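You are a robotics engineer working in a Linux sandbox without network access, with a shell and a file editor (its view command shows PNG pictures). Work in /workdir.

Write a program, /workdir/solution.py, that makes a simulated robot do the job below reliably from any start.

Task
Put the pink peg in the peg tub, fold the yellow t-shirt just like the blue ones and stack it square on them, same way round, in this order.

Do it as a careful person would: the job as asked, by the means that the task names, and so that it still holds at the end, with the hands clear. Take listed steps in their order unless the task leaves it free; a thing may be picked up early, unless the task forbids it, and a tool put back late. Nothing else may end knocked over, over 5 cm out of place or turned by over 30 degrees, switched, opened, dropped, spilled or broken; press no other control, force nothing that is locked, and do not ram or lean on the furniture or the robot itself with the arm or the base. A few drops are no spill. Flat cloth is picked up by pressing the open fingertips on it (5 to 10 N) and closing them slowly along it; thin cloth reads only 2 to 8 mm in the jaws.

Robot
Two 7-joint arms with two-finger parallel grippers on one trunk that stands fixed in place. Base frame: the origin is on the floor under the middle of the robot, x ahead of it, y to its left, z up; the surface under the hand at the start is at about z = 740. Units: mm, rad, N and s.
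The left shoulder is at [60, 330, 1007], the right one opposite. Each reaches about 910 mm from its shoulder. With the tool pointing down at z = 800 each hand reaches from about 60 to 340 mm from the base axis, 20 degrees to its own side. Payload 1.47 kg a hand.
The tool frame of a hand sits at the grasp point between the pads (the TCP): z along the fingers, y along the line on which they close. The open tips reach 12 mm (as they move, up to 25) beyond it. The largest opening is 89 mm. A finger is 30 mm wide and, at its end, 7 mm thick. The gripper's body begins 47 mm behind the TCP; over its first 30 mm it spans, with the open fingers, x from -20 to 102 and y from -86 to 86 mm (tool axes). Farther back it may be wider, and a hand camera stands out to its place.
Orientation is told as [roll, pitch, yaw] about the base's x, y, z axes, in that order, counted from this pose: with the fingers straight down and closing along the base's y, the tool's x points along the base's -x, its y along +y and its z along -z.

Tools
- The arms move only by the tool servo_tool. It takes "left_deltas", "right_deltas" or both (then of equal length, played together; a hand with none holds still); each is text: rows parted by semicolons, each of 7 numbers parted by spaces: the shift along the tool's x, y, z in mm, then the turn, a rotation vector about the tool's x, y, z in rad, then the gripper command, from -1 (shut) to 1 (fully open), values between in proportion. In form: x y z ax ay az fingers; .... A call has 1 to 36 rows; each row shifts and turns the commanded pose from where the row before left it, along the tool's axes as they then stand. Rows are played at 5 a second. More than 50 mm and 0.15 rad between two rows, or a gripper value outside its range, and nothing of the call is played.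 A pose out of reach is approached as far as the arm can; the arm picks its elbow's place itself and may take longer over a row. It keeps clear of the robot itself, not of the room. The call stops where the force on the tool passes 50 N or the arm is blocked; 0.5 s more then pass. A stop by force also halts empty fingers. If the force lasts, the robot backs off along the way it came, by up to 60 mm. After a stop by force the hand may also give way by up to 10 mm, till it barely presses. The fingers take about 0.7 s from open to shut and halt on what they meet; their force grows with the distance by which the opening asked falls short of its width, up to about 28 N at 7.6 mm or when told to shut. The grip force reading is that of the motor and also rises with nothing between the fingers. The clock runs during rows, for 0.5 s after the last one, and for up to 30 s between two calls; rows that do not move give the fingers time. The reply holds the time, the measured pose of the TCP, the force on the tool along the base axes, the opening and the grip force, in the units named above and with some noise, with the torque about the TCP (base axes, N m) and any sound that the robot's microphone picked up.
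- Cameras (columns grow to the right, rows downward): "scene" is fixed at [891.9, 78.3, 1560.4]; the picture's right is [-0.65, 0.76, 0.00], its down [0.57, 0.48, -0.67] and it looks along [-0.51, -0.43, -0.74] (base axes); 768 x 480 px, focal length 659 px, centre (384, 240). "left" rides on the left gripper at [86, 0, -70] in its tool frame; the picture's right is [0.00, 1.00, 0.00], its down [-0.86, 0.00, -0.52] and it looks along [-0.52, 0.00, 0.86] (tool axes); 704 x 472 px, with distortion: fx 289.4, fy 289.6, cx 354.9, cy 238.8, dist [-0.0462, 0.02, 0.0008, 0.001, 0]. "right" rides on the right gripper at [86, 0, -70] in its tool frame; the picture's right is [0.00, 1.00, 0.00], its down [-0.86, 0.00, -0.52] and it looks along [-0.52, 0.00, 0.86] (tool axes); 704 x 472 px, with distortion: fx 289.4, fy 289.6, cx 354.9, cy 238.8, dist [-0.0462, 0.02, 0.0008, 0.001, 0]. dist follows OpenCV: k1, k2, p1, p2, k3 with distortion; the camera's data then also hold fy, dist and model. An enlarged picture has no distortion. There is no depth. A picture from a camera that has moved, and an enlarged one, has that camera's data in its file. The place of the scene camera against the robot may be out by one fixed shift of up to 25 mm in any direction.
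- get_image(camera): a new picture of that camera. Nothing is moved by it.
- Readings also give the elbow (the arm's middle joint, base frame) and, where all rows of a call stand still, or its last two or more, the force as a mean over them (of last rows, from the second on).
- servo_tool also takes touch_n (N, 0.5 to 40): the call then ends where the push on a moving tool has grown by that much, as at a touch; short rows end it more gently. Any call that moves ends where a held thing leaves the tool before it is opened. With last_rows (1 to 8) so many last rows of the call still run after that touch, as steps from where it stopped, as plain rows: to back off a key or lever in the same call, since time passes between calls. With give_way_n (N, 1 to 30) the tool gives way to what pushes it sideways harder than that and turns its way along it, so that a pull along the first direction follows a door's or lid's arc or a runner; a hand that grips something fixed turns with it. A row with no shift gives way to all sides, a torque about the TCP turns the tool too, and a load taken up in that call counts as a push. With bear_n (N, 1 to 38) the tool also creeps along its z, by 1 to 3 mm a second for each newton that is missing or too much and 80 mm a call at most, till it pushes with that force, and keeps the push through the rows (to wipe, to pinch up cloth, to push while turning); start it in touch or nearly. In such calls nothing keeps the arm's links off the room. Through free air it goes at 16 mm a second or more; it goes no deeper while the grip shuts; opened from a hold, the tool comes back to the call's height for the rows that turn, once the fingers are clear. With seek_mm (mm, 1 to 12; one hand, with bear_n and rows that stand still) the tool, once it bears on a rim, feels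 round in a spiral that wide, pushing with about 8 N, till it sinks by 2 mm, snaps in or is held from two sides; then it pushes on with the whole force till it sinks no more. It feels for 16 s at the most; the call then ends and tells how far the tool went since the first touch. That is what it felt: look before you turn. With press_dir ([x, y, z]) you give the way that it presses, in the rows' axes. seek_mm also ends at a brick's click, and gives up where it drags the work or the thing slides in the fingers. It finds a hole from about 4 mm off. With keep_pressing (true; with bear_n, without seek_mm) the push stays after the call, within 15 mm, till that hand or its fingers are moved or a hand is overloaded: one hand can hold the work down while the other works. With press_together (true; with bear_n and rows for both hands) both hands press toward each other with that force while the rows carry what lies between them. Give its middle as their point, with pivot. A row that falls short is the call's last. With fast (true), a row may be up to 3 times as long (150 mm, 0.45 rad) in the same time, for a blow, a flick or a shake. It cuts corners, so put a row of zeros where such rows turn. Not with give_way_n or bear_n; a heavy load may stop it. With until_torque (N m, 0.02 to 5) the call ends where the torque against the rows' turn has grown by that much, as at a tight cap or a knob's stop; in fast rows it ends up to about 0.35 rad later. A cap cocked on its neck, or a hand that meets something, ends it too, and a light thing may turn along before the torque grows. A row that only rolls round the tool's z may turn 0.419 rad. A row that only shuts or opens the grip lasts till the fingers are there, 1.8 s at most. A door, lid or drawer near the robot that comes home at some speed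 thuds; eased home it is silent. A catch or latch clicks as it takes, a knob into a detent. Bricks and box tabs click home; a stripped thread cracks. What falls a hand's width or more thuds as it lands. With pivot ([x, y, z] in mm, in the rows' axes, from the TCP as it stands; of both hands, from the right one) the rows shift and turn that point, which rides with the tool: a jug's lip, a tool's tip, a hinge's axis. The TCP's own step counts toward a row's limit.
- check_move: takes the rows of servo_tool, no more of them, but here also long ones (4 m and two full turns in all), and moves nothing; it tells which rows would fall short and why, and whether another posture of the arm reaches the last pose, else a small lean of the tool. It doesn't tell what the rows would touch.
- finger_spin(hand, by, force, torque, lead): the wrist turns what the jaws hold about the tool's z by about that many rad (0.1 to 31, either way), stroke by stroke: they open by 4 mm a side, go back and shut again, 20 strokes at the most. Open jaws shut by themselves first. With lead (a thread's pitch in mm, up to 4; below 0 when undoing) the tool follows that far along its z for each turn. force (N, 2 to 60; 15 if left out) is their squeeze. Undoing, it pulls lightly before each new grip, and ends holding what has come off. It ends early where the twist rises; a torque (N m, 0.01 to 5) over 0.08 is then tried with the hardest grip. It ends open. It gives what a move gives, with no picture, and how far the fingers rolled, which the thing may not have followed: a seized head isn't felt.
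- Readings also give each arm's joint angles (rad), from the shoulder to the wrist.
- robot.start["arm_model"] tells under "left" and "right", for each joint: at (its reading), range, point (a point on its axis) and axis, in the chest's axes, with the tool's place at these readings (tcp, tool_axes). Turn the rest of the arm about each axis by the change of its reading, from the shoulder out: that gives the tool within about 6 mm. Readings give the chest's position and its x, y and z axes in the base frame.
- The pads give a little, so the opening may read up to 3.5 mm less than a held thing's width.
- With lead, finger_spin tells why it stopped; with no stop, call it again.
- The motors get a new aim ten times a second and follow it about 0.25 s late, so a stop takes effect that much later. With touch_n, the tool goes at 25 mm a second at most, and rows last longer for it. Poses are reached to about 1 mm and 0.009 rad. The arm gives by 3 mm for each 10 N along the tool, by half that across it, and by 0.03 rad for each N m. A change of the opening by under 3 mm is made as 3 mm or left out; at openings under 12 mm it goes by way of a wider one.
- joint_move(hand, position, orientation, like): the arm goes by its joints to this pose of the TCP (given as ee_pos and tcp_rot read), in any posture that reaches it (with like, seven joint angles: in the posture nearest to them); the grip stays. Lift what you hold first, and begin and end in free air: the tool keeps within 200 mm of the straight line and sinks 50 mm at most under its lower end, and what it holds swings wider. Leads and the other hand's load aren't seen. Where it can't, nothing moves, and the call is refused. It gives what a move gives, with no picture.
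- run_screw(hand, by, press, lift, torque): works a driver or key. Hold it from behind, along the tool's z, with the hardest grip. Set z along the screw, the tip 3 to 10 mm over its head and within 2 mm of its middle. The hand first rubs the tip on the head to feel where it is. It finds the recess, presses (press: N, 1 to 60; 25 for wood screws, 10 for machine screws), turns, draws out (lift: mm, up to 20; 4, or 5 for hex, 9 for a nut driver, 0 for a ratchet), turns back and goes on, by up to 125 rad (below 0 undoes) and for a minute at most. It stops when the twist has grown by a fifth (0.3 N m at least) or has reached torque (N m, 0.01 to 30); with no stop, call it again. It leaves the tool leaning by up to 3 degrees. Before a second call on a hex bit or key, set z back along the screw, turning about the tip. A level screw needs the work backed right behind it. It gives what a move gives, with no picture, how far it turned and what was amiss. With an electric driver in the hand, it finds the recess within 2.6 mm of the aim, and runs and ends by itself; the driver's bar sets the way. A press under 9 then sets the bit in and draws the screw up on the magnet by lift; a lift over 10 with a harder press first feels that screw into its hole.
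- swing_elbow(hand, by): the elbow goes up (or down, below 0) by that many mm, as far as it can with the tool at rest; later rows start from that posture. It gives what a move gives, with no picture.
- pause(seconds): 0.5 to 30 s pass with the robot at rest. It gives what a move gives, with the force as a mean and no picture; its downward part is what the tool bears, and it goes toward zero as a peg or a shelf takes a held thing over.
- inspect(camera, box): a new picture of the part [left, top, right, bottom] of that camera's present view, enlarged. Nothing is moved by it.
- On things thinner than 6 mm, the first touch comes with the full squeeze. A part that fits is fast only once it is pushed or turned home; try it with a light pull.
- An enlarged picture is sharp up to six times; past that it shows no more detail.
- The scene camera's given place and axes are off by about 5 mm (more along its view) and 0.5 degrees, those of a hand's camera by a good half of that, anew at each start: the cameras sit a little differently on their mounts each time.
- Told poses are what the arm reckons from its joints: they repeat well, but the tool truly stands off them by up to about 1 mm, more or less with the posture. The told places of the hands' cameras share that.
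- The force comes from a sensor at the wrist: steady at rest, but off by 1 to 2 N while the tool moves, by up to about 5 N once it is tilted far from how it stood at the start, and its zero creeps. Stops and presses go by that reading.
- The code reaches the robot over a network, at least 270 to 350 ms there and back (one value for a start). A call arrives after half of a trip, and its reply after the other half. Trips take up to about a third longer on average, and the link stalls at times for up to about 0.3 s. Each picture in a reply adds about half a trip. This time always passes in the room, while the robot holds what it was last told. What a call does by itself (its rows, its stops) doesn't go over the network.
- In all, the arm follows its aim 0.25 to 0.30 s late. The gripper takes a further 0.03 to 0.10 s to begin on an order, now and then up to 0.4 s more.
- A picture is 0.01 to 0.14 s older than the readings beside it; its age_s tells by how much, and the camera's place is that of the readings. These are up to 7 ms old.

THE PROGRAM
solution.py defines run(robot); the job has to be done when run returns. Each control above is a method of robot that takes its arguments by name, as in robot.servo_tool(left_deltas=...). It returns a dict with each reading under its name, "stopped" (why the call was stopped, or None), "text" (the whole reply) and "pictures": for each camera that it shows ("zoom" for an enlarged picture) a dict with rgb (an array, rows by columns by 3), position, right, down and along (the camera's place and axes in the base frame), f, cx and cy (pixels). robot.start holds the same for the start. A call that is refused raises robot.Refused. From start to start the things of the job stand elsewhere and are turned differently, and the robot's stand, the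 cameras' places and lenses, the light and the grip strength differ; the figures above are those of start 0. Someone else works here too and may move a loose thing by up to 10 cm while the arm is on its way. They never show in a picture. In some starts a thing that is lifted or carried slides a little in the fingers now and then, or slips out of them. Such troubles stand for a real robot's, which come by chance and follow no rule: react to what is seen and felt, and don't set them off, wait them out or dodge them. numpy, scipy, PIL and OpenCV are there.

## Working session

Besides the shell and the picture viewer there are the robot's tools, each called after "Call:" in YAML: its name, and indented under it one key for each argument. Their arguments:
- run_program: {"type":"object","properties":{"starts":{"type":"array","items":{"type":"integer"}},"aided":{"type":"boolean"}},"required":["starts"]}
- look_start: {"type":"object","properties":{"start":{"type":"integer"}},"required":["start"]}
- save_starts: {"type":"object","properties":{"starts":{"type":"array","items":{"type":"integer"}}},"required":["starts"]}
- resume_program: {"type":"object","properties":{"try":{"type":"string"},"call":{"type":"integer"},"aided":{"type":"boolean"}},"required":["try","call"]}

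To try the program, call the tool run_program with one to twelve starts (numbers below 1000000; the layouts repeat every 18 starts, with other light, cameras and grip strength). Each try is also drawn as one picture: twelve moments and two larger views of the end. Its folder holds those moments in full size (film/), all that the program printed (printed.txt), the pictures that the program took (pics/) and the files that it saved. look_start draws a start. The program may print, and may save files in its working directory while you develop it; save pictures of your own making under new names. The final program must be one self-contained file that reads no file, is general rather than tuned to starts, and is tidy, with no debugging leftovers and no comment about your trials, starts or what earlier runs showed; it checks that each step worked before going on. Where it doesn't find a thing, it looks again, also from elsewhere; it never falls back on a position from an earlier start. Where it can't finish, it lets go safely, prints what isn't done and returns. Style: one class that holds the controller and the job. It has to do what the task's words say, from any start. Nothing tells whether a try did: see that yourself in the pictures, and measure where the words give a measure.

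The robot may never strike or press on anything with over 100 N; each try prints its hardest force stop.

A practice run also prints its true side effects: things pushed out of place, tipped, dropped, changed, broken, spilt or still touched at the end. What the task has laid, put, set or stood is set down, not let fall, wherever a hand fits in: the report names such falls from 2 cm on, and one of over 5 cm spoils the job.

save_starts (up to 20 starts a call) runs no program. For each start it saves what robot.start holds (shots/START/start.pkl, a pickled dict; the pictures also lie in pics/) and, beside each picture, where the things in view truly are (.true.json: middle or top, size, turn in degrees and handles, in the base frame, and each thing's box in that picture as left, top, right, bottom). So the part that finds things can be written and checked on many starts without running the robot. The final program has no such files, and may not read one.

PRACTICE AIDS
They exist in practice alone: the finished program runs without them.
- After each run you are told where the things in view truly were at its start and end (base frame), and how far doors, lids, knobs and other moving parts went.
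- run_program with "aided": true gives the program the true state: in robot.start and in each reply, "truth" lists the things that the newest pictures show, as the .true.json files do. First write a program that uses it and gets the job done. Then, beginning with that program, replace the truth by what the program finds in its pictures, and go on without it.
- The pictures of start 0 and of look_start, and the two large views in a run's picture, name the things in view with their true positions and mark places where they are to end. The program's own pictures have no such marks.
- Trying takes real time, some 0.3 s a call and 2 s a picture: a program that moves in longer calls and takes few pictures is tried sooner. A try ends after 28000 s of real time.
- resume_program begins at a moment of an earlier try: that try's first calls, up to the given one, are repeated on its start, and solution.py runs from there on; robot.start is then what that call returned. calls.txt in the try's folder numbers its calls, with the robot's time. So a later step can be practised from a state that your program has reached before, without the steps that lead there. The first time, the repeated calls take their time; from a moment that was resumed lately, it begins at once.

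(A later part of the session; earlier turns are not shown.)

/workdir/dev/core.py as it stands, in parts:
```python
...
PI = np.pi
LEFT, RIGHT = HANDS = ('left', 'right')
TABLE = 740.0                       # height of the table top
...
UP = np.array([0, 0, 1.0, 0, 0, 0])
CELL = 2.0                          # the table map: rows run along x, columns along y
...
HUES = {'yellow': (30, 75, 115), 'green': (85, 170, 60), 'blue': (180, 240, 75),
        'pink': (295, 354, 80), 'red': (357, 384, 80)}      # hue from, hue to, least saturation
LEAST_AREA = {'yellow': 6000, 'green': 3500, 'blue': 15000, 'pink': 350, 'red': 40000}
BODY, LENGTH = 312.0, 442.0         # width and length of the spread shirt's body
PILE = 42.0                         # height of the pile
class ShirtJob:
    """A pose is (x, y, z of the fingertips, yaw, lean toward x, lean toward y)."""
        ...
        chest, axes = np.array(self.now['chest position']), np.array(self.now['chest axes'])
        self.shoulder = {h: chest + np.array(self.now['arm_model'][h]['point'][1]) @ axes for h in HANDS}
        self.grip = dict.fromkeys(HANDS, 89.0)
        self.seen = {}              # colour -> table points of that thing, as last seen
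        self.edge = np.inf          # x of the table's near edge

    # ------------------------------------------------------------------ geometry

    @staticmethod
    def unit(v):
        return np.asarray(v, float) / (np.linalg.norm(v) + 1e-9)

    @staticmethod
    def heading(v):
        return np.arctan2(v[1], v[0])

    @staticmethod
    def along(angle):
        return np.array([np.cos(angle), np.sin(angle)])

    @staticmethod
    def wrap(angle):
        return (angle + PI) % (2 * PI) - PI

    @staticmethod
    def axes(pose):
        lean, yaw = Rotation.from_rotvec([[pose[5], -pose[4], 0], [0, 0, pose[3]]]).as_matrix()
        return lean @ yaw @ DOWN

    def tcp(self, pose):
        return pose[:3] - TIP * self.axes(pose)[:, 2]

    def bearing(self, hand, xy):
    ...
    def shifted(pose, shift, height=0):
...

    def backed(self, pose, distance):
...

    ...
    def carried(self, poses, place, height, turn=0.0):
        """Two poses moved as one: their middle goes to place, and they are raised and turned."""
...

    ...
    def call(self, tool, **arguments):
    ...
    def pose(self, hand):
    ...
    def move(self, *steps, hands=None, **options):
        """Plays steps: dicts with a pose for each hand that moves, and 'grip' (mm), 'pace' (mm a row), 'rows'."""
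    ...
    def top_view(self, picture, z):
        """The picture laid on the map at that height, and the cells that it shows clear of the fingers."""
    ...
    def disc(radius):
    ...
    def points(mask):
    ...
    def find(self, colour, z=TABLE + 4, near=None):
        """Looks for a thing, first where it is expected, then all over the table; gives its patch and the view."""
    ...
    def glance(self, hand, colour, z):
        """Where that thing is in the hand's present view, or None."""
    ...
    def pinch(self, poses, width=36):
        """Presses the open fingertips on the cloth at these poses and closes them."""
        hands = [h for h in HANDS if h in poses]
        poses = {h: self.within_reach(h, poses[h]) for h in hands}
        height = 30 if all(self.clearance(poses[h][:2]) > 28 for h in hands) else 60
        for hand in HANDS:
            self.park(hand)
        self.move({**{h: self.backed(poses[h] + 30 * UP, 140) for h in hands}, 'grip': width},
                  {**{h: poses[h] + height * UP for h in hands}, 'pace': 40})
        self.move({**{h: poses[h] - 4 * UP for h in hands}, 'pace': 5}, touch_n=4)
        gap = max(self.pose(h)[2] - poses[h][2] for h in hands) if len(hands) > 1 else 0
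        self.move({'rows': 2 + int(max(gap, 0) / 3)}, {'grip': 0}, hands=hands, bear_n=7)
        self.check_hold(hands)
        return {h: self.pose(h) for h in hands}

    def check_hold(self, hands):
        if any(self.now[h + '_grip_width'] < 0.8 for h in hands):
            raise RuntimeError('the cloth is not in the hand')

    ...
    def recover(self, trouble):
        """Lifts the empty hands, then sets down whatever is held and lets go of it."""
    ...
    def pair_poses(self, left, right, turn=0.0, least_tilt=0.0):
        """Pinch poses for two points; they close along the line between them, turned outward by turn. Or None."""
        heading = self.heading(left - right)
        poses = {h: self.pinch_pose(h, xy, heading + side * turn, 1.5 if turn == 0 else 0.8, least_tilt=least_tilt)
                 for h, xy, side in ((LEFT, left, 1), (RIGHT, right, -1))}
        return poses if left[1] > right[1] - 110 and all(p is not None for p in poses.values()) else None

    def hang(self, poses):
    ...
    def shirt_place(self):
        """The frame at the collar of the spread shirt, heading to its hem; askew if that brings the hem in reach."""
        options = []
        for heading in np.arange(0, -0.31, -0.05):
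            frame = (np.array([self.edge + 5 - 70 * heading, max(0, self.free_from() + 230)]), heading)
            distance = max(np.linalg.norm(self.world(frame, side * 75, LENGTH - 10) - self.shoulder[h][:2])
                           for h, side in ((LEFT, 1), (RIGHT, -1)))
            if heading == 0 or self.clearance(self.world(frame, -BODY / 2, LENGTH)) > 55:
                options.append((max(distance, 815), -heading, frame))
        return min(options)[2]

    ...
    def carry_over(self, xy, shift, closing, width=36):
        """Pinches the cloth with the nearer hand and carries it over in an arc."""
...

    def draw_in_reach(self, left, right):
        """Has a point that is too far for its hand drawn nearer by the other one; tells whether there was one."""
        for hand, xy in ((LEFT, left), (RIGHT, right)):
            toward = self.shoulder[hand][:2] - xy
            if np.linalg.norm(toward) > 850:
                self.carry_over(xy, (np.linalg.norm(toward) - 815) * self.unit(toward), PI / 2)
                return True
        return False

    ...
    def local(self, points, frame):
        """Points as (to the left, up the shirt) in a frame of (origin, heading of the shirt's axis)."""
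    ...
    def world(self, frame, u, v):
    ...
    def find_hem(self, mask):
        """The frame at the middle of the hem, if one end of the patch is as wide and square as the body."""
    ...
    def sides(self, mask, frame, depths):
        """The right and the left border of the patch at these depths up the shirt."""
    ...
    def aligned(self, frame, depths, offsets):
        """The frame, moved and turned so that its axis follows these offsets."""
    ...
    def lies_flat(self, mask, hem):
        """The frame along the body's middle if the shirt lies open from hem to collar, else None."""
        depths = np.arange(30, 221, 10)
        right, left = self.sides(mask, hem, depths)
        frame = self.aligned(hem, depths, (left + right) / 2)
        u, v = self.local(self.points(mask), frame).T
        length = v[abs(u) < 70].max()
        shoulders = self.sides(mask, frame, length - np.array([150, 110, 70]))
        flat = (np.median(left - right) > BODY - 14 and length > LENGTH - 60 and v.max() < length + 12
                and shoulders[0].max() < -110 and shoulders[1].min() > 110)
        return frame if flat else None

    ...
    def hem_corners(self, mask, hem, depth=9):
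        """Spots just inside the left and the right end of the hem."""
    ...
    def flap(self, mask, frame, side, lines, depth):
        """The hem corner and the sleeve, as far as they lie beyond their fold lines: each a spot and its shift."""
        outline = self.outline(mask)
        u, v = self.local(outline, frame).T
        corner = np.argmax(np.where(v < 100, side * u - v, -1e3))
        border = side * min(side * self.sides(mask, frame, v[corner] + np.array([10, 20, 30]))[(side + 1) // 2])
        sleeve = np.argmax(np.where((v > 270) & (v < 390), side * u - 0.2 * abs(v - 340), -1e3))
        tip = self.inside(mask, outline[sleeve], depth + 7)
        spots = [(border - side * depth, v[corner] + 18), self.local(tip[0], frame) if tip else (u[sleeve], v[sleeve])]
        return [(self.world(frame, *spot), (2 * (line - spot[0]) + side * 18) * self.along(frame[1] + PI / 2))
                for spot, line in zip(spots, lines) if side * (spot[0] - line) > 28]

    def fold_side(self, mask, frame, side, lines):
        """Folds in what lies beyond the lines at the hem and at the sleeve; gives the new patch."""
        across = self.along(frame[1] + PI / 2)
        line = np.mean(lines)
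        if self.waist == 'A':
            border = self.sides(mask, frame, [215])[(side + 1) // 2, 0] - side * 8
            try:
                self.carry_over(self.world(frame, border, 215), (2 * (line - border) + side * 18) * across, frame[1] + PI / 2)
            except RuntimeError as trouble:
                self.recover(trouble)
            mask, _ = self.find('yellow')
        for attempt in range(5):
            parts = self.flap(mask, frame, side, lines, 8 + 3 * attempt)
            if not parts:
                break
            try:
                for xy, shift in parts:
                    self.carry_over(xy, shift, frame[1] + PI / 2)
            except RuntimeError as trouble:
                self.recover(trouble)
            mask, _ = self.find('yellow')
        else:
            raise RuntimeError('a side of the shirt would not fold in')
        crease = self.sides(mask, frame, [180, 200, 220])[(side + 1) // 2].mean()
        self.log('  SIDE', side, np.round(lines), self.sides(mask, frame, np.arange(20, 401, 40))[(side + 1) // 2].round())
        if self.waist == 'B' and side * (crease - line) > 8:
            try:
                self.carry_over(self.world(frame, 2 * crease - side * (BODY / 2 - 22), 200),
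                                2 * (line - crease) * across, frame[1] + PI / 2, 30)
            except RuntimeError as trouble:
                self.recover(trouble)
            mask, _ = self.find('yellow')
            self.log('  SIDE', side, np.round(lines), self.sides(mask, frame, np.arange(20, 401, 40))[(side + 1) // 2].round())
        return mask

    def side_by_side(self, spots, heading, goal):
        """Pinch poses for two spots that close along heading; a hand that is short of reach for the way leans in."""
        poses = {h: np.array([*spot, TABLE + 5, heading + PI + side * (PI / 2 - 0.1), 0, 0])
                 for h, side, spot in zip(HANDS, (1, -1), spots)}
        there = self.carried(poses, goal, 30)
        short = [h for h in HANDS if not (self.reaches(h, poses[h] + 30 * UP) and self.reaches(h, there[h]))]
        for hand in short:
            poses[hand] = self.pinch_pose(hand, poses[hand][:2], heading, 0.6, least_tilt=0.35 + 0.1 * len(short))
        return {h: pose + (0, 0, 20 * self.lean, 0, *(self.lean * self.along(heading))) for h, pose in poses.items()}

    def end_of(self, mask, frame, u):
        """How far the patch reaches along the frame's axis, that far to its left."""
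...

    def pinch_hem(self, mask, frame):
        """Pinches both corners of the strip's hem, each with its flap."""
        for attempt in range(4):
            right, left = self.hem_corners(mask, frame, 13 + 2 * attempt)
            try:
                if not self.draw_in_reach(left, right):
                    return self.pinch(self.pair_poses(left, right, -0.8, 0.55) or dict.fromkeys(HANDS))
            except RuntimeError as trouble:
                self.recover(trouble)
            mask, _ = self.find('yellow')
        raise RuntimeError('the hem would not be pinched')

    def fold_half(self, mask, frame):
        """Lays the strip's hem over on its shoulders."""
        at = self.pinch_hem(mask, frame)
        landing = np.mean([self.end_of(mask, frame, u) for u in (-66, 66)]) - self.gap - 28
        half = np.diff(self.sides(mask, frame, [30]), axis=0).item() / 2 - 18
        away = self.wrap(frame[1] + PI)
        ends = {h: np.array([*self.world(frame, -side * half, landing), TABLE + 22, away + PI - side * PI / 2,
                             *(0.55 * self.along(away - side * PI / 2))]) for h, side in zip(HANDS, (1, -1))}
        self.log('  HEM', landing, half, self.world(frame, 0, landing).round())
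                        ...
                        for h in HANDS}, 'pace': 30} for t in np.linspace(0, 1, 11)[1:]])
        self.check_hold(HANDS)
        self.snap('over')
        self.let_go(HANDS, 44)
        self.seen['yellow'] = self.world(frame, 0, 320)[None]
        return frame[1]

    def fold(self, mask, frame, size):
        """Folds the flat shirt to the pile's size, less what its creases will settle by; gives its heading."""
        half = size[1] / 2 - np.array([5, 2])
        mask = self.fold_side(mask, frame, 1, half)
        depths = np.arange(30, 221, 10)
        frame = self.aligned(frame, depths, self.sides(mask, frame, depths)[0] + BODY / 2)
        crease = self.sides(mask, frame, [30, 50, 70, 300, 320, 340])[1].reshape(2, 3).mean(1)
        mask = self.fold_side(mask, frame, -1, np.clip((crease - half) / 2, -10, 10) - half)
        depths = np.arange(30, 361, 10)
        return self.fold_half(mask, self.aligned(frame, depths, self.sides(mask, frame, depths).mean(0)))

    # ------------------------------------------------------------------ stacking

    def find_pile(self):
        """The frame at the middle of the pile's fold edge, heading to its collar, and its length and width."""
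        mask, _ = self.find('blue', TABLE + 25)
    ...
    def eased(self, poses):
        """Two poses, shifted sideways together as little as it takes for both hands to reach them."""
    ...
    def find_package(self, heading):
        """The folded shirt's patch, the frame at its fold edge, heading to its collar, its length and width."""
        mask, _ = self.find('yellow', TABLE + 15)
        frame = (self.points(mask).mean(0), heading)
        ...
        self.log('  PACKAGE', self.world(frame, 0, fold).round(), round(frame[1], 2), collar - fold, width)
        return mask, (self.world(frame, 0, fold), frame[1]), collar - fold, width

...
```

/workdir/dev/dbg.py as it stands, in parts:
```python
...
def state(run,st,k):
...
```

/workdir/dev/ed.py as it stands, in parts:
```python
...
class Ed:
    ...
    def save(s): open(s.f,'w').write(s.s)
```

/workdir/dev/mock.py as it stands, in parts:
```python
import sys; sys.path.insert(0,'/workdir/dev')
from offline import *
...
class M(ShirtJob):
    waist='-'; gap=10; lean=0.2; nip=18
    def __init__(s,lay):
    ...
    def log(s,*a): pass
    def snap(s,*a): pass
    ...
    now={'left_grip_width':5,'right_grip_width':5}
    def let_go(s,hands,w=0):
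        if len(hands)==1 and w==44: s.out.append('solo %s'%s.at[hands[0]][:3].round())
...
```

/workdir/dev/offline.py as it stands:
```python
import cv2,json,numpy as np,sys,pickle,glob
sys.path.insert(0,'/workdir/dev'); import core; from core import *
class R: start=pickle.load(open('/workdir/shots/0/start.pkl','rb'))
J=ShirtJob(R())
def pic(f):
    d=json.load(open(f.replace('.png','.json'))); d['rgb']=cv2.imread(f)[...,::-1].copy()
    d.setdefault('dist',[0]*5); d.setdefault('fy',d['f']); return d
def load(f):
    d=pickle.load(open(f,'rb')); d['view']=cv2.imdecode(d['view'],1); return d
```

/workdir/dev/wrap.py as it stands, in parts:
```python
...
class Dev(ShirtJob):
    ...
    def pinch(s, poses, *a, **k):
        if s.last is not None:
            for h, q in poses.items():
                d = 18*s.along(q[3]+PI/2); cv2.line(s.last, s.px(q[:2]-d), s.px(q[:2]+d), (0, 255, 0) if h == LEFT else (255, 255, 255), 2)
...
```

View /tmp/m.png

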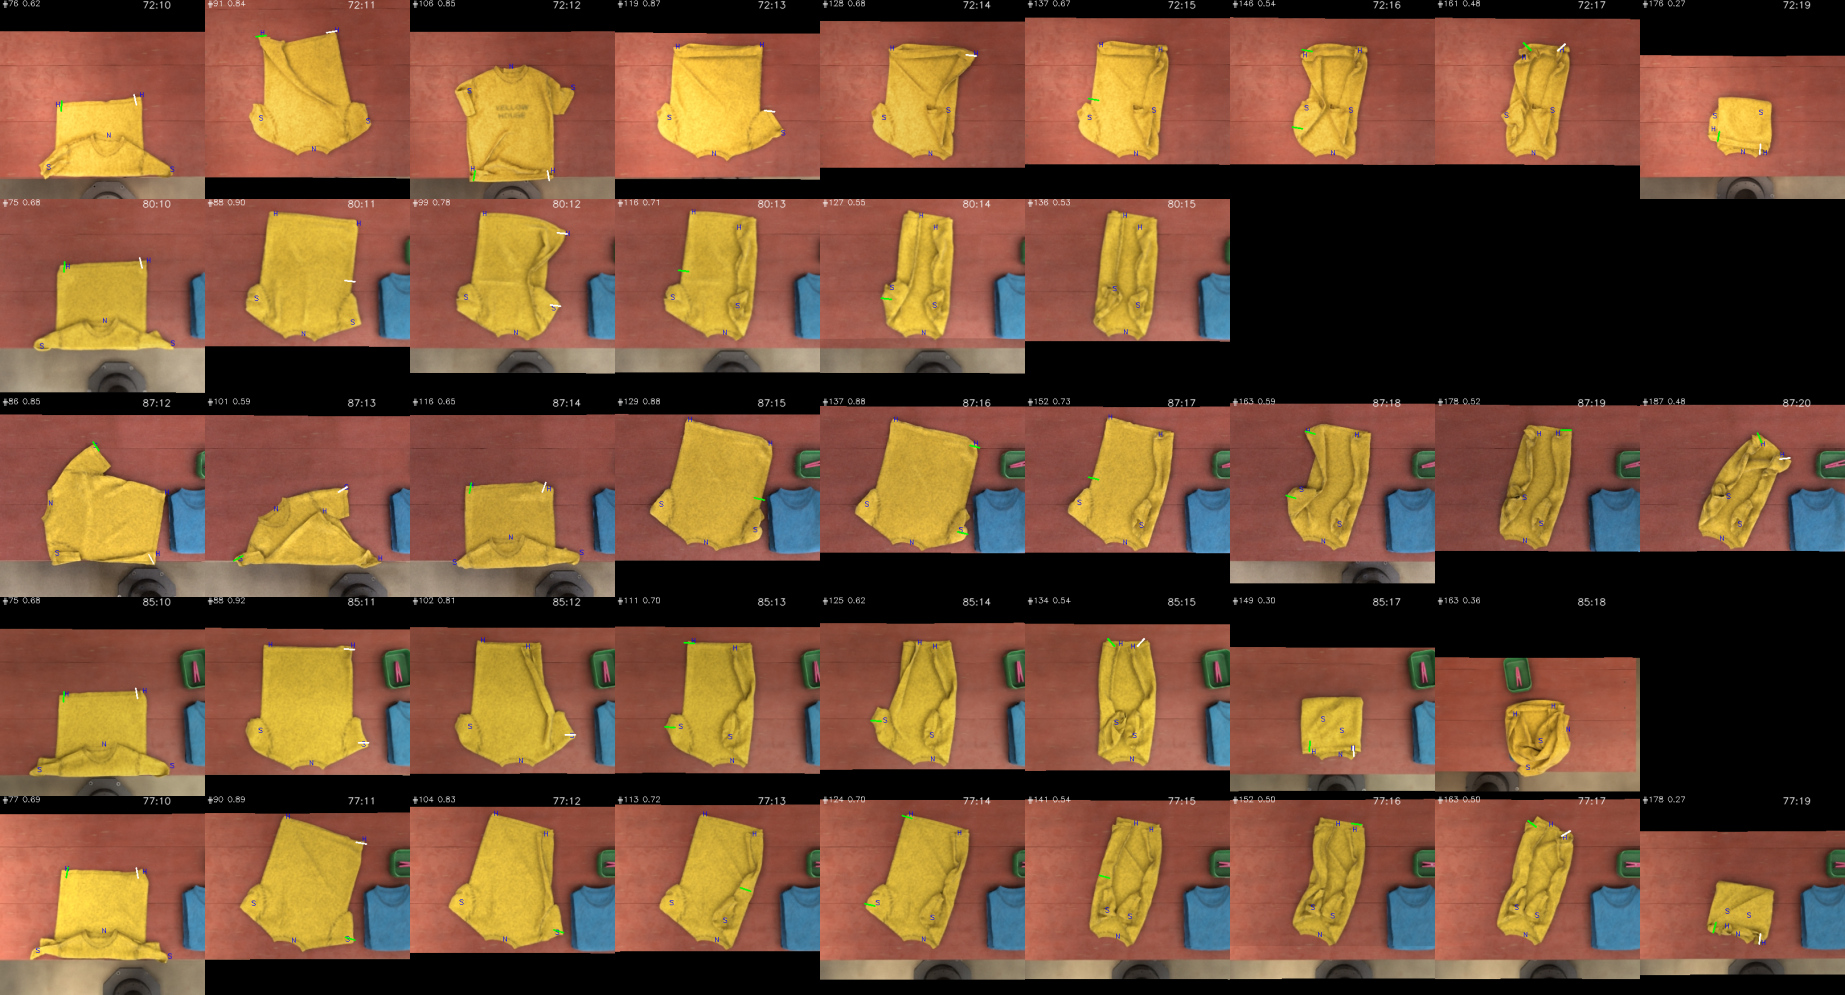

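```bash
cd /workdir; cp dev/core.py dev/core_025.py; cat > /tmp/e.py <<'E'
import sys; sys.path.insert(0,'/workdir/dev'); from ed import Ed
e=Ed()
e.sub("""        self.move({'rows': 2 + int(max(gap, 0) / 3)}, {'grip': 0}, hands=hands, bear_n=7)
""","""        self.move({'rows': 2 + int(max(gap, 0) / 3)}, *[{'grip': w} for w in range(width - 10, 27, -10)], {'grip': 0},
                  hands=hands, bear_n=7)
""")
e.sub("if any(self.now[h + '_grip_width'] < 0.8 for h in hands):","if not all(0.8 < self.now[h + '_grip_width'] < 20 for h in hands):")
e.rep('let_go','''
    def let_go(self, hands, width=36, stroke=(0, 0)):
        """Opens these hands and lifts them, after a stroke that lays the pinched end of the cloth flat."""
        at = {h: self.shifted(self.pose(h), stroke) for h in hands}
        self.move({'grip': width}, *[{**at, 'pace': 12}] * bool(np.any(stroke)),
                  {**{h: at[h] + 30 * UP for h in hands}, 'pace': 30},
                  {h: self.backed(at[h] + 40 * UP, 130) for h in hands})
''')
e.sub("frame = (np.array([self.edge + 5 - 70 * heading,","frame = (np.array([self.edge - 6 - 70 * heading,")
e.rep('draw_in_reach','''
    def draw_in_reach(self, left, right):
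        """Has the one of two points that is farther from its hand drawn toward it by the other hand."""
        ways = [(xy, self.shoulder[h][:2] - xy) for h, xy in ((LEFT, left), (RIGHT, right))]
        xy, way = max(ways, key=lambda option: np.linalg.norm(option[1]))
        self.carry_over(xy, max(np.linalg.norm(way) - 825, 25) * self.unit(way), PI / 2)
''')
e.sub("side * u - 0.2 * abs(v - 340)","side * u - 0.2 * abs(v - 310)")
e.sub("if side * (spot[0] - line) > 28]","if side * (spot[0] - line) > 36]")
e.rep('fold_side','''
    def fold_side(self, mask, frame, side, lines):
        """Folds in what lies beyond the lines at the hem and at the sleeve; gives the new patch."""
        for attempt in range(5):
            parts = self.flap(mask, frame, side, lines, 8 + 3 * attempt)
            if not parts:
                return mask
            try:
                for xy, shift in parts:
                    self.carry_over(xy, shift, frame[1] + PI / 2)
            except RuntimeError as trouble:
                self.recover(trouble)
            mask, _ = self.find('yellow')
        raise RuntimeError('a side of the shirt would not fold in')

    def take_in_waist(self, mask, frame, width):
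        """Draws the flaps farther in where the strip bulges beyond that width; gives the new patch."""
        creases = self.sides(mask, frame, [150, 190, 230]).mean(1)
        bulges = [(side, crease) for side, crease in zip((-1, 1), creases) if side * crease > width / 2 + 5]
        for side, crease in bulges:
            try:
                self.carry_over(self.world(frame, crease - side * 34, 190),
                                (side * width - 2 * crease) * self.along(frame[1] + PI / 2), frame[1] + PI / 2, 30)
            except RuntimeError as trouble:
                self.recover(trouble)
        return self.find('yellow')[0] if bulges else mask

    def strip_frame(self, mask, frame):
        depths = np.arange(30, 361, 10)
        frame = self.aligned(frame, depths, self.sides(mask, frame, depths).mean(0))
        self.log('  STRIP', *self.sides(mask, frame, np.arange(20, 401, 40)).round().astype(int))
        return frame
''')
e.sub('''        return {h: pose + (0, 0, 20 * self.lean, 0, *(self.lean * self.along(heading))) for h, pose in poses.items()}
''','''        return poses
''')
e.rep('pinch_hem','''
    def pinch_hem(self, mask, frame):
        """Pinches both corners of the strip's hem, each with its flap."""
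        for attempt in range(4):
            spots = [self.hem_corners(mask, frame, depth + 2 * attempt)[::-1] for depth in (13, 20)]
            poses = next(filter(None, (self.pair_poses(*pair, -0.8, 0.55) for pair in spots)), None)
            try:
                if poses:
                    return self.pinch(poses)
                self.draw_in_reach(*spots[0])
            except RuntimeError as trouble:
                self.recover(trouble)
            mask, _ = self.find('yellow')
        raise RuntimeError('the hem would not be pinched')
''')
e.sub("half = np.diff(self.sides(mask, frame, [30]), axis=0).item() / 2 - 18","half = max(np.diff(self.sides(mask, frame, [30]), axis=0).item() / 2 - 22, 56)")
e.sub("""        self.snap('over')
        self.let_go(HANDS, 44)
""","""        self.let_go(HANDS, 44, 35 * self.along(frame[1]))
""")
e.rep('fold','''
    def fold(self, mask, frame, size):
        """Folds the flat shirt to the pile's size, less what its creases will settle by; gives its heading."""
        half = size[1] / 2 - np.array(self.less)
        mask = self.fold_side(mask, frame, 1, half)
        depths = np.arange(30, 221, 10)
        frame = self.aligned(frame, depths, self.sides(mask, frame, depths)[0] + BODY / 2)
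        crease = self.sides(mask, frame, [30, 50, 70, 300, 320, 340])[1].reshape(2, 3).mean(1)
        mask = self.fold_side(mask, frame, -1, np.clip((crease - half) / 2, -10, 10) - half)
        frame = self.strip_frame(mask, frame)
        if self.waist:
            mask = self.take_in_waist(mask, frame, size[1] - 8)
            frame = self.strip_frame(mask, frame)
        return self.fold_half(mask, frame)
''')
e.rep('stack','''
    def lies_at(self, hand, frame):
        """Whether the hand's camera still sees cloth on the table at the frame's origin."""
        view, _ = self.top_view(self.call('get_image', camera=hand)['pictures'][hand], TABLE + 3)
        mask = self.coloured(view, 'yellow')
        u, v = self.local(self.points(mask), frame).T
        share = ((abs(u) < 12) & (abs(v) < 22)).sum() * CELL ** 2 / (24 * 44)
        self.log('  LIES', hand, round(share, 2))
        return share > 0.3

    def take_package(self, heading, pile):
        """Pinches the folded shirt's shoulders together with the hem on them, and raises them a little.

        The hands lean, so that the outer finger slides along the table. Gives the poses of the pinch, without
        that lean, the shirt's frame and its length."""
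        for attempt in range(4):
            mask, frame, length = self.find_package(heading)
            u, v = self.local(self.points(mask), frame).T
            middle = np.percentile(u[v > length - 28], (1, 99)).mean()
            spots = [self.world(frame, u, self.end_of(mask, frame, u) - self.nip) for u in (middle - 63, middle + 63)]
            away = self.wrap(frame[1] + PI)
            lean = np.array([0, 0, 0, 0, *(self.lean * self.along(away))])
            try:
                poses = self.side_by_side(spots, away, self.world(pile, 0, 175))
                at = self.pinch({h: pose + lean + 28 * self.lean * UP for h, pose in poses.items()}, 60)
                self.log('  HELD', middle, self.local(np.array(spots), frame).round().tolist(), [self.now[h + '_grip_width'] for h in HANDS], [round(at[h][2]) for h in HANDS])
                steps = [{**{h: self.shifted(at[h], d * self.along(away), z) for h in HANDS}, 'pace': 20}
                         for d, z in ((0, 8), (10, 45), (50, 75))]
                self.move(*steps[1:], {'rows': 2})
                self.check_hold(HANDS)
                self.snap('raised')
                if not any([self.lies_at(h, (spot, frame[1])) for h, spot in zip(HANDS, spots)]):
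                    return {h: at[h] - lean for h in HANDS}, frame, length
                self.move(steps[1], steps[0])
                self.let_go(HANDS, 44, -15 * self.along(away))
            except RuntimeError as trouble:
                self.recover(trouble)
        raise RuntimeError('the folded shirt would not come up whole')

    def stack(self, heading):
        """Lifts the folded shirt by its collar end and lays it over on the pile."""
        pile, size = self.find_pile()
        at, frame, length = self.take_package(heading, pile)
        offset, held = self.local((at[LEFT][:2] + at[RIGHT][:2]) / 2, frame)
        goal = held + (size[0] - length) / 2 - 20

        def over_table(v, z):
            return {**self.eased(self.carried(at, self.world(frame, offset, v), z)), 'pace': 28}

        def over_pile(v, z):
            return self.carried(at, self.world(pile, -offset, v), PILE + z, pile[1] - self.wrap(frame[1] + PI))

        high = held + 30
        self.move(over_table(80, held - 30), over_table(60, PILE + high), {'rows': 2})
        self.check_hold(HANDS)
        self.snap('lift')
        if self.glance(LEFT, 'yellow', TABLE + 6):
            self.log('  HANG', np.percentile(self.local(self.seen['yellow'], frame)[:, 1] - 60, (0.5, 99.5)).round(), held, goal)
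        path = [(-15, held - 20, 25), (goal - 55, 62, 25), (goal - 6, 22, 20), (goal, 8, 10)]
        self.move({**self.eased(over_pile(-20, high)), 'pace': 30}, {'rows': 5},
                  *[{**self.eased(over_pile(v, z)), 'pace': pace} for v, z, pace in path])
        self.check_hold(HANDS)
        self.snap('down')
        end, stroke = over_pile(goal, 8), self.stroke * self.along(pile[1])
        near, far = sorted(HANDS, key=lambda h: np.linalg.norm(end[h][:2] - self.shoulder[h][:2]))
        if np.linalg.norm(self.pose(near)[:2] - end[near][:2]) > 9:
            self.let_go([far], 44)
            self.move({near: self.pose(near) + 15 * UP}, {near: end[near] + 15 * UP, 'pace': 12}, {near: end[near]})
            self.let_go([near], 44, stroke)
        else:
            self.let_go(HANDS, 44, stroke)
        return pile, size
''')
e.sub("heading to its collar, its length and width.\"\"\"\n        mask, _ = self.find('yellow', TABLE + 15)","heading to its collar, and its length.\"\"\"\n        mask, _ = self.find('yellow', TABLE + 12)")
e.sub("return mask, (self.world(frame, 0, fold), frame[1]), collar - fold, width","return mask, (self.world(frame, 0, fold), frame[1]), collar - fold")
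e.rep('patch','''
    @staticmethod
    def coloured(view, colour):
        hsv = cv2.cvtColor(view, cv2.COLOR_RGB2HSV_FULL)
        low, high, saturation = HUES[colour]
        return ((hsv[..., 0] * (360 / 256) - low) % 360 < high - low) & (hsv[..., 1] > saturation) & (hsv[..., 2] > 35)

    def patch(self, view, colour):
        """The largest patch of that colour in a top view, with its holes filled, or None."""
        mask = cv2.morphologyEx(self.coloured(view, colour).astype(np.uint8), cv2.MORPH_CLOSE, self.disc(1))
        mask = cv2.morphologyEx(mask, cv2.MORPH_OPEN, self.disc(1))
        outlines = cv2.findContours(mask, cv2.RETR_EXTERNAL, cv2.CHAIN_APPROX_NONE)[0]
        outline = max(outlines, key=cv2.contourArea, default=None)
        if outline is None or cv2.contourArea(outline) * CELL ** 2 < LEAST_AREA[colour]:
            return None
        return cv2.drawContours(np.zeros_like(mask), [outline], 0, 1, -1)
''')
e.sub("length > LENGTH - 60 and","length > LENGTH - 34 and")
e.save()
w=open('/workdir/dev/wrap.py').read()
w=w.replace("        if s.last is not None:\n            for h, q in poses.items():","        if any(q is None for q in poses.values()): return super().pinch(poses, *a, **k)\n        if s.last is not None:\n            for h, q in poses.items():")
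open('/workdir/dev/wrap.py','w').write(w)
s=open('/workdir/dev/mock.py').read()
s=s.replace("waist='-'; gap=10; lean=0.2; nip=18","waist=0; gap=20; lean=0.38; nip=26; stroke=35\n    def lies_at(s,*a): return False")
s=s.replace("def let_go(s,hands,w=0):","def let_go(s,hands,w=0,stroke=(0,0)):\n        ShirtJob.let_go(s,hands,w,stroke)")
open('/workdir/dev/mock.py','w').write(s)
E
python3 /tmp/e.py; python3 dev/mock.py; grep -h "FLAT\|truth" runs/025_start*/log.txt | grep -B1 FLAT | grep -c FLAT; python3 - <<'E'
import sys,re; sys.path.insert(0,'/workdir/dev')
from dbg import *
for st in (72,73,75,76,77,78,80,82,83,85,87,88):
    L=open(f'/workdir/runs/025_start{st}/log.txt').read().split('FLAT')[0]; k=int(re.findall(r'FOUND v(\d+)',L)[-1])
    d,view,mask=state('025',st,k); hem=J.find_hem(mask); u,v=J.local(J.points(mask),hem).T
    print(st,round(v[abs(u)<70].max()),bool(J.lies_flat(mask,hem)),end=' | ')
E
```

```text
0 y0 th0.00 | lay 0.10/0.10 low0 | sides 0.20/0.20 low0 | d741/742 | half 0.55/0.55 low0 | solo [ 506. -309.  902.] | solo [ 584. -608.  972.] | stack 1.11/0.38 low0
1 y32 th0.00 | lay 0.05/0.10 low0 | sides 0.15/0.24 low0 | d731/753 | half 0.55/0.55 low0 | stack 0.59/0.38 low0
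3 y158 th0.00 | lay 0.00/0.30 low0 | sides 0.25/0.00 low0 | d702/810 | half 0.55/0.55 low0 | stack 0.38/0.38 low0
4 y0 th0.00 | lay 0.10/0.10 low0 | sides 0.20/0.20 low0 | d741/742 | half 0.55/0.55 low0 | stack 0.91/0.38 low0
5 y182 th-0.25 | lay 0.40/0.25 low0 | sides 0.40/0.57 low0 | d791/806 | half 0.55/0.55 low0 | stack 0.59/0.38 low0
6 y282 th-0.30 | lay 0.35/0.35 low0 | sides 0.40/0.00 low0 | d776/839 | half 0.55/0.65 low0 | stack 0.38/0.38 low0
7 y80 th-0.05 | lay 0.25/0.35 low0 | sides 0.35/0.54 low0 | d779/810 | half 0.55/0.55 low0 | stack 0.59/0.38 low0
8 y82 th-0.10 | lay 0.55/0.50 low0 | sides 0.65/0.87 low0 | d836/847 | half 0.70/0.75 low0 | stack 0.65/0.38 low0
10 y66 th0.00 | lay 0.05/0.15 low0 | sides 0.10/0.34 low0 | d721/767 | half 0.55/0.55 low0 | stack 0.65/0.38 low0
11 y232 th-0.15 | lay 0.10/0.25 low0 | sides 0.20/0.00 low0 | d719/812 | half 0.55/0.55 low0 | stack 0.38/0.38 low0
15 y388 th-0.30 | lay 0.40/0.60 low0 | sides 0.40/0.00 low0 | d769/896 | the hem would not be pinched | stack 0.38/0.59 low0
16 y332 th-0.30 | lay 0.15/0.25 low0 | sides 0.15/0.00 low0 | d721/823 | half 0.55/0.55 low0 | stack 0.38/0.38 low0
12
72 403 False | 73 432 True | 75 436 True | 76 439 True | 77 431 True | 78 435 True | 80 439 True | 82 426 True | 83 430 True | 85 434 True | 87 426 True | 88 433 True | 
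```

```bash
cd /workdir; ls; ls dev; wc -l dev/core.py; cat dev/exp.py; cat dev/wrap.py
```

```text
dev
pics
runs
shots
solution.py
start0
__pycache__
build.sh
colstat.py
core.py
core_013.py
core_014.py
core_023.py
core_024.py
core_025.py
dbg.py
dbg2.py
ed.py
exp.py
exp_014.py
exp_023.py
exp_024.py
fin.py
geo.py
lib.py
mock.py
mont.py
offline.py
one.py
seq.py
snaps.py
wrap.py
962 dev/core.py
STARTS = [72, 73, 75, 76, 77, 78, 80, 82, 83, 87, 88, 85]
class Exp(Dev):
    cycles = 9
def run(robot):
    s = Exp(robot); k = STARTS.index(s.start)
    s.waist = 'AB-'[k % 3]; s.gap = [5, 18][k % 2]; s.lean = [0, 0.2][k // 2 % 2]; s.nip = [18, 18, 26][k // 4]
    s.log('VARIANT waist', s.waist, 'gap', s.gap, 'lean', s.lean, 'nip', s.nip)
    try:
        s.survey()
        pile, size = s.find_pile(); s.log('PILE', pile, size)
        s.log('PEG', s.put_peg_away())
        try:
            flat = s.spread(); s.log('FLAT', s.n, flat and flat[1])
            heading = s.fold(*flat, size); s.log('FOLDED', s.n)
            s.measure(*s.stack(heading))
        except RuntimeError as e:
            s.recover(e)
    except Exception:
        s.log('CRASH', traceback.format_exc())

# ---------------------------------------------------------------- practice wrapper
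import os, re, time, pickle, traceback
class Dev(ShirtJob):
    def __init__(s, robot):
        st = robot.start
        if 'arm_model' not in st:
            st = dict(st); st['arm_model'] = pickle.load(open('/workdir/shots/0/start.pkl', 'rb'))['arm_model']
            class R:
                start = st
                def __getattr__(self, k): return getattr(robot, k)
            super().__init__(R())
            s.grip = {h: (89 if st[h+'_grip_width'] > 80 else 0 if st[h+'_finger_force'] > 5 else st[h+'_grip_width']) for h in HANDS}
        else:
            super().__init__(robot)
        s.scene = st['pictures'].get('scene') or s.call0(robot); s.f = open('log.txt', 'w'); s.n = 0; s.t0 = time.time(); s.truth = st.get('truth'); s.k = 0; s.last = None
        s.start = int(re.search(r'start(\d+)', os.getcwd()).group(1)); s.run_no = int(os.path.basename(os.getcwd())[:3])
    def call0(s, robot): return robot.get_image(camera='scene')['pictures']['scene']
    def log(s, *a): print(*a, file=s.f, flush=True)
    def call(s, tool, **k):
        try: r = super().call(tool, **k)
        except RuntimeError as e:
            s.log('REFUSED', e); raise
        s.n += 1
        if r.get('truth'): s.truth = r['truth']
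        if tool == 'check_move': s.log('#%d check' % s.n, r['text'][:400].replace('\n', ' | '))
        elif 'left_ee_pos' in r and tool != 'get_image':
            odd = [l for l in r['text'].split('\n') if not re.match(r'(time|left_|right_|chest|left joints|right joints)', l)]
            s.log('#%d %s %.0f/%.0f' % (s.n, tool[:5], time.time()-s.t0, r['time']), *['%s f%s w%.1f j%s' % (s.pose(h)[:3].round().astype(int), np.round(r[h+'_contact_force'], 1), r[h+'_grip_width'], np.round(r[h+'_joint angles'], 1)[[0, 1, 2, 6]]) for h in HANDS], [re.sub('the force on the tool changed.*', 'touch', o)[:200] for o in odd] or '')
        return r
    def shirt(s):
        return next((t for t in s.truth or [] if t['name'].startswith('yellow')), None)
    def px(s, p): return (int((s.y1-p[1])/CELL), int((MAP_X[-1]-100-p[0])/CELL))
    def find(s, colour, *a, **k):
        mask, view = super().find(colour, *a, **k)
        s.k += 1; c = s.points(mask).mean(0); j = int(np.clip((c[1]-MAP_Y[0])/CELL, 180, len(MAP_Y)-180)); s.y1 = MAP_Y[j+179]
        s.last = np.ascontiguousarray(view[30:-50, j-180:j+180][::-1, ::-1, ::-1]); s.name = 'v%02d_%s.png' % (s.k, colour)
        t = s.shirt(); txt = '#%d' % s.n
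        if colour == 'yellow':
            pickle.dump(dict(view=cv2.imencode('.png', view)[1], truth=t, edge=s.edge, n=s.n, held=getattr(s, 'held', None)), open('v%02d.pkl' % s.k, 'wb'))
            if t:
                for i, p in enumerate(t['own_corners']): cv2.putText(s.last, 'HHSS'[i], s.px(p), 0, .4, (255, 0, 0), 1)
                cv2.putText(s.last, 'N', s.px(t['neck']), 0, .4, (255, 0, 0), 1); txt += ' %.2f' % t['lies_open']
                s.log('  truth', t['own_corners'], t['neck'], t['lies_open'], t['top_z'])
        cv2.putText(s.last, txt, (4, 30), 0, .45, (255, 255, 255), 1); cv2.imwrite(s.name, s.last)
        s.log('  FOUND', s.name, c.round(), 'area', mask.sum()*4, 'edge', s.edge)
        return mask, view
    def pinch(s, poses, *a, **k):
        if any(q is None for q in poses.values()): return super().pinch(poses, *a, **k)
        if s.last is not None:
            for h, q in poses.items():
                d = 18*s.along(q[3]+PI/2); cv2.line(s.last, s.px(q[:2]-d), s.px(q[:2]+d), (0, 255, 0) if h == LEFT else (255, 255, 255), 2)
            cv2.imwrite(s.name, s.last)
        s.log('  PINCH', {h: q.round(2).tolist() for h, q in poses.items()})
        return super().pinch(poses, *a, **k)
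    def recover(s, trouble):
        s.log('  TROUBLE', trouble); return super().recover(trouble)
    cycles = 6; shot = 0
    def snap(s, name, centre=None, size=330):
        hs = [h for h in HANDS if s.grip[h] == 0]
        if centre is None:
            centre = np.mean([s.pose(h)[:3] for h in hs], 0); centre[2] = (centre[2]+TABLE)/2
        p = dict(s.scene); p.setdefault('dist', [0]*5); p.setdefault('fy', p['f'])
        u, v = s.project(p, np.array(centre, float)); r = size/2*p['f']/((np.array(centre)-p['position'])@p['along'])
        r = min(r, 235); u = np.clip(u, r, 767-r); v = np.clip(v, r, 479-r)
        im = s.call('inspect', camera='scene', box=[int(u-r), int(v-r), int(u+r), int(v+r)])['pictures']['zoom']['rgb']
        s.shot += 1; cv2.imwrite('s%02d_%s.png' % (s.shot, name), im[..., ::-1])
    def measure(s, pile, size):
        mask, view = s.find('yellow', TABLE + 55, near=s.world(pile, 0, 115))
        u, v = s.local(s.points(mask), pile).T
        s.log('RESULT u %.0f %.0f (%.0f)  v %.0f %.0f (%.0f) fill %.2f print %s' % (u.min(), u.max(), size[1]/2, v.min(), v.max(), size[0], len(u)*4/np.ptp(u)/np.ptp(v), s.shows_print(view, pile, (10, 110))), s.shirt())
        s.snap('end', [*s.world(pile, 0, 115), 790])
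```

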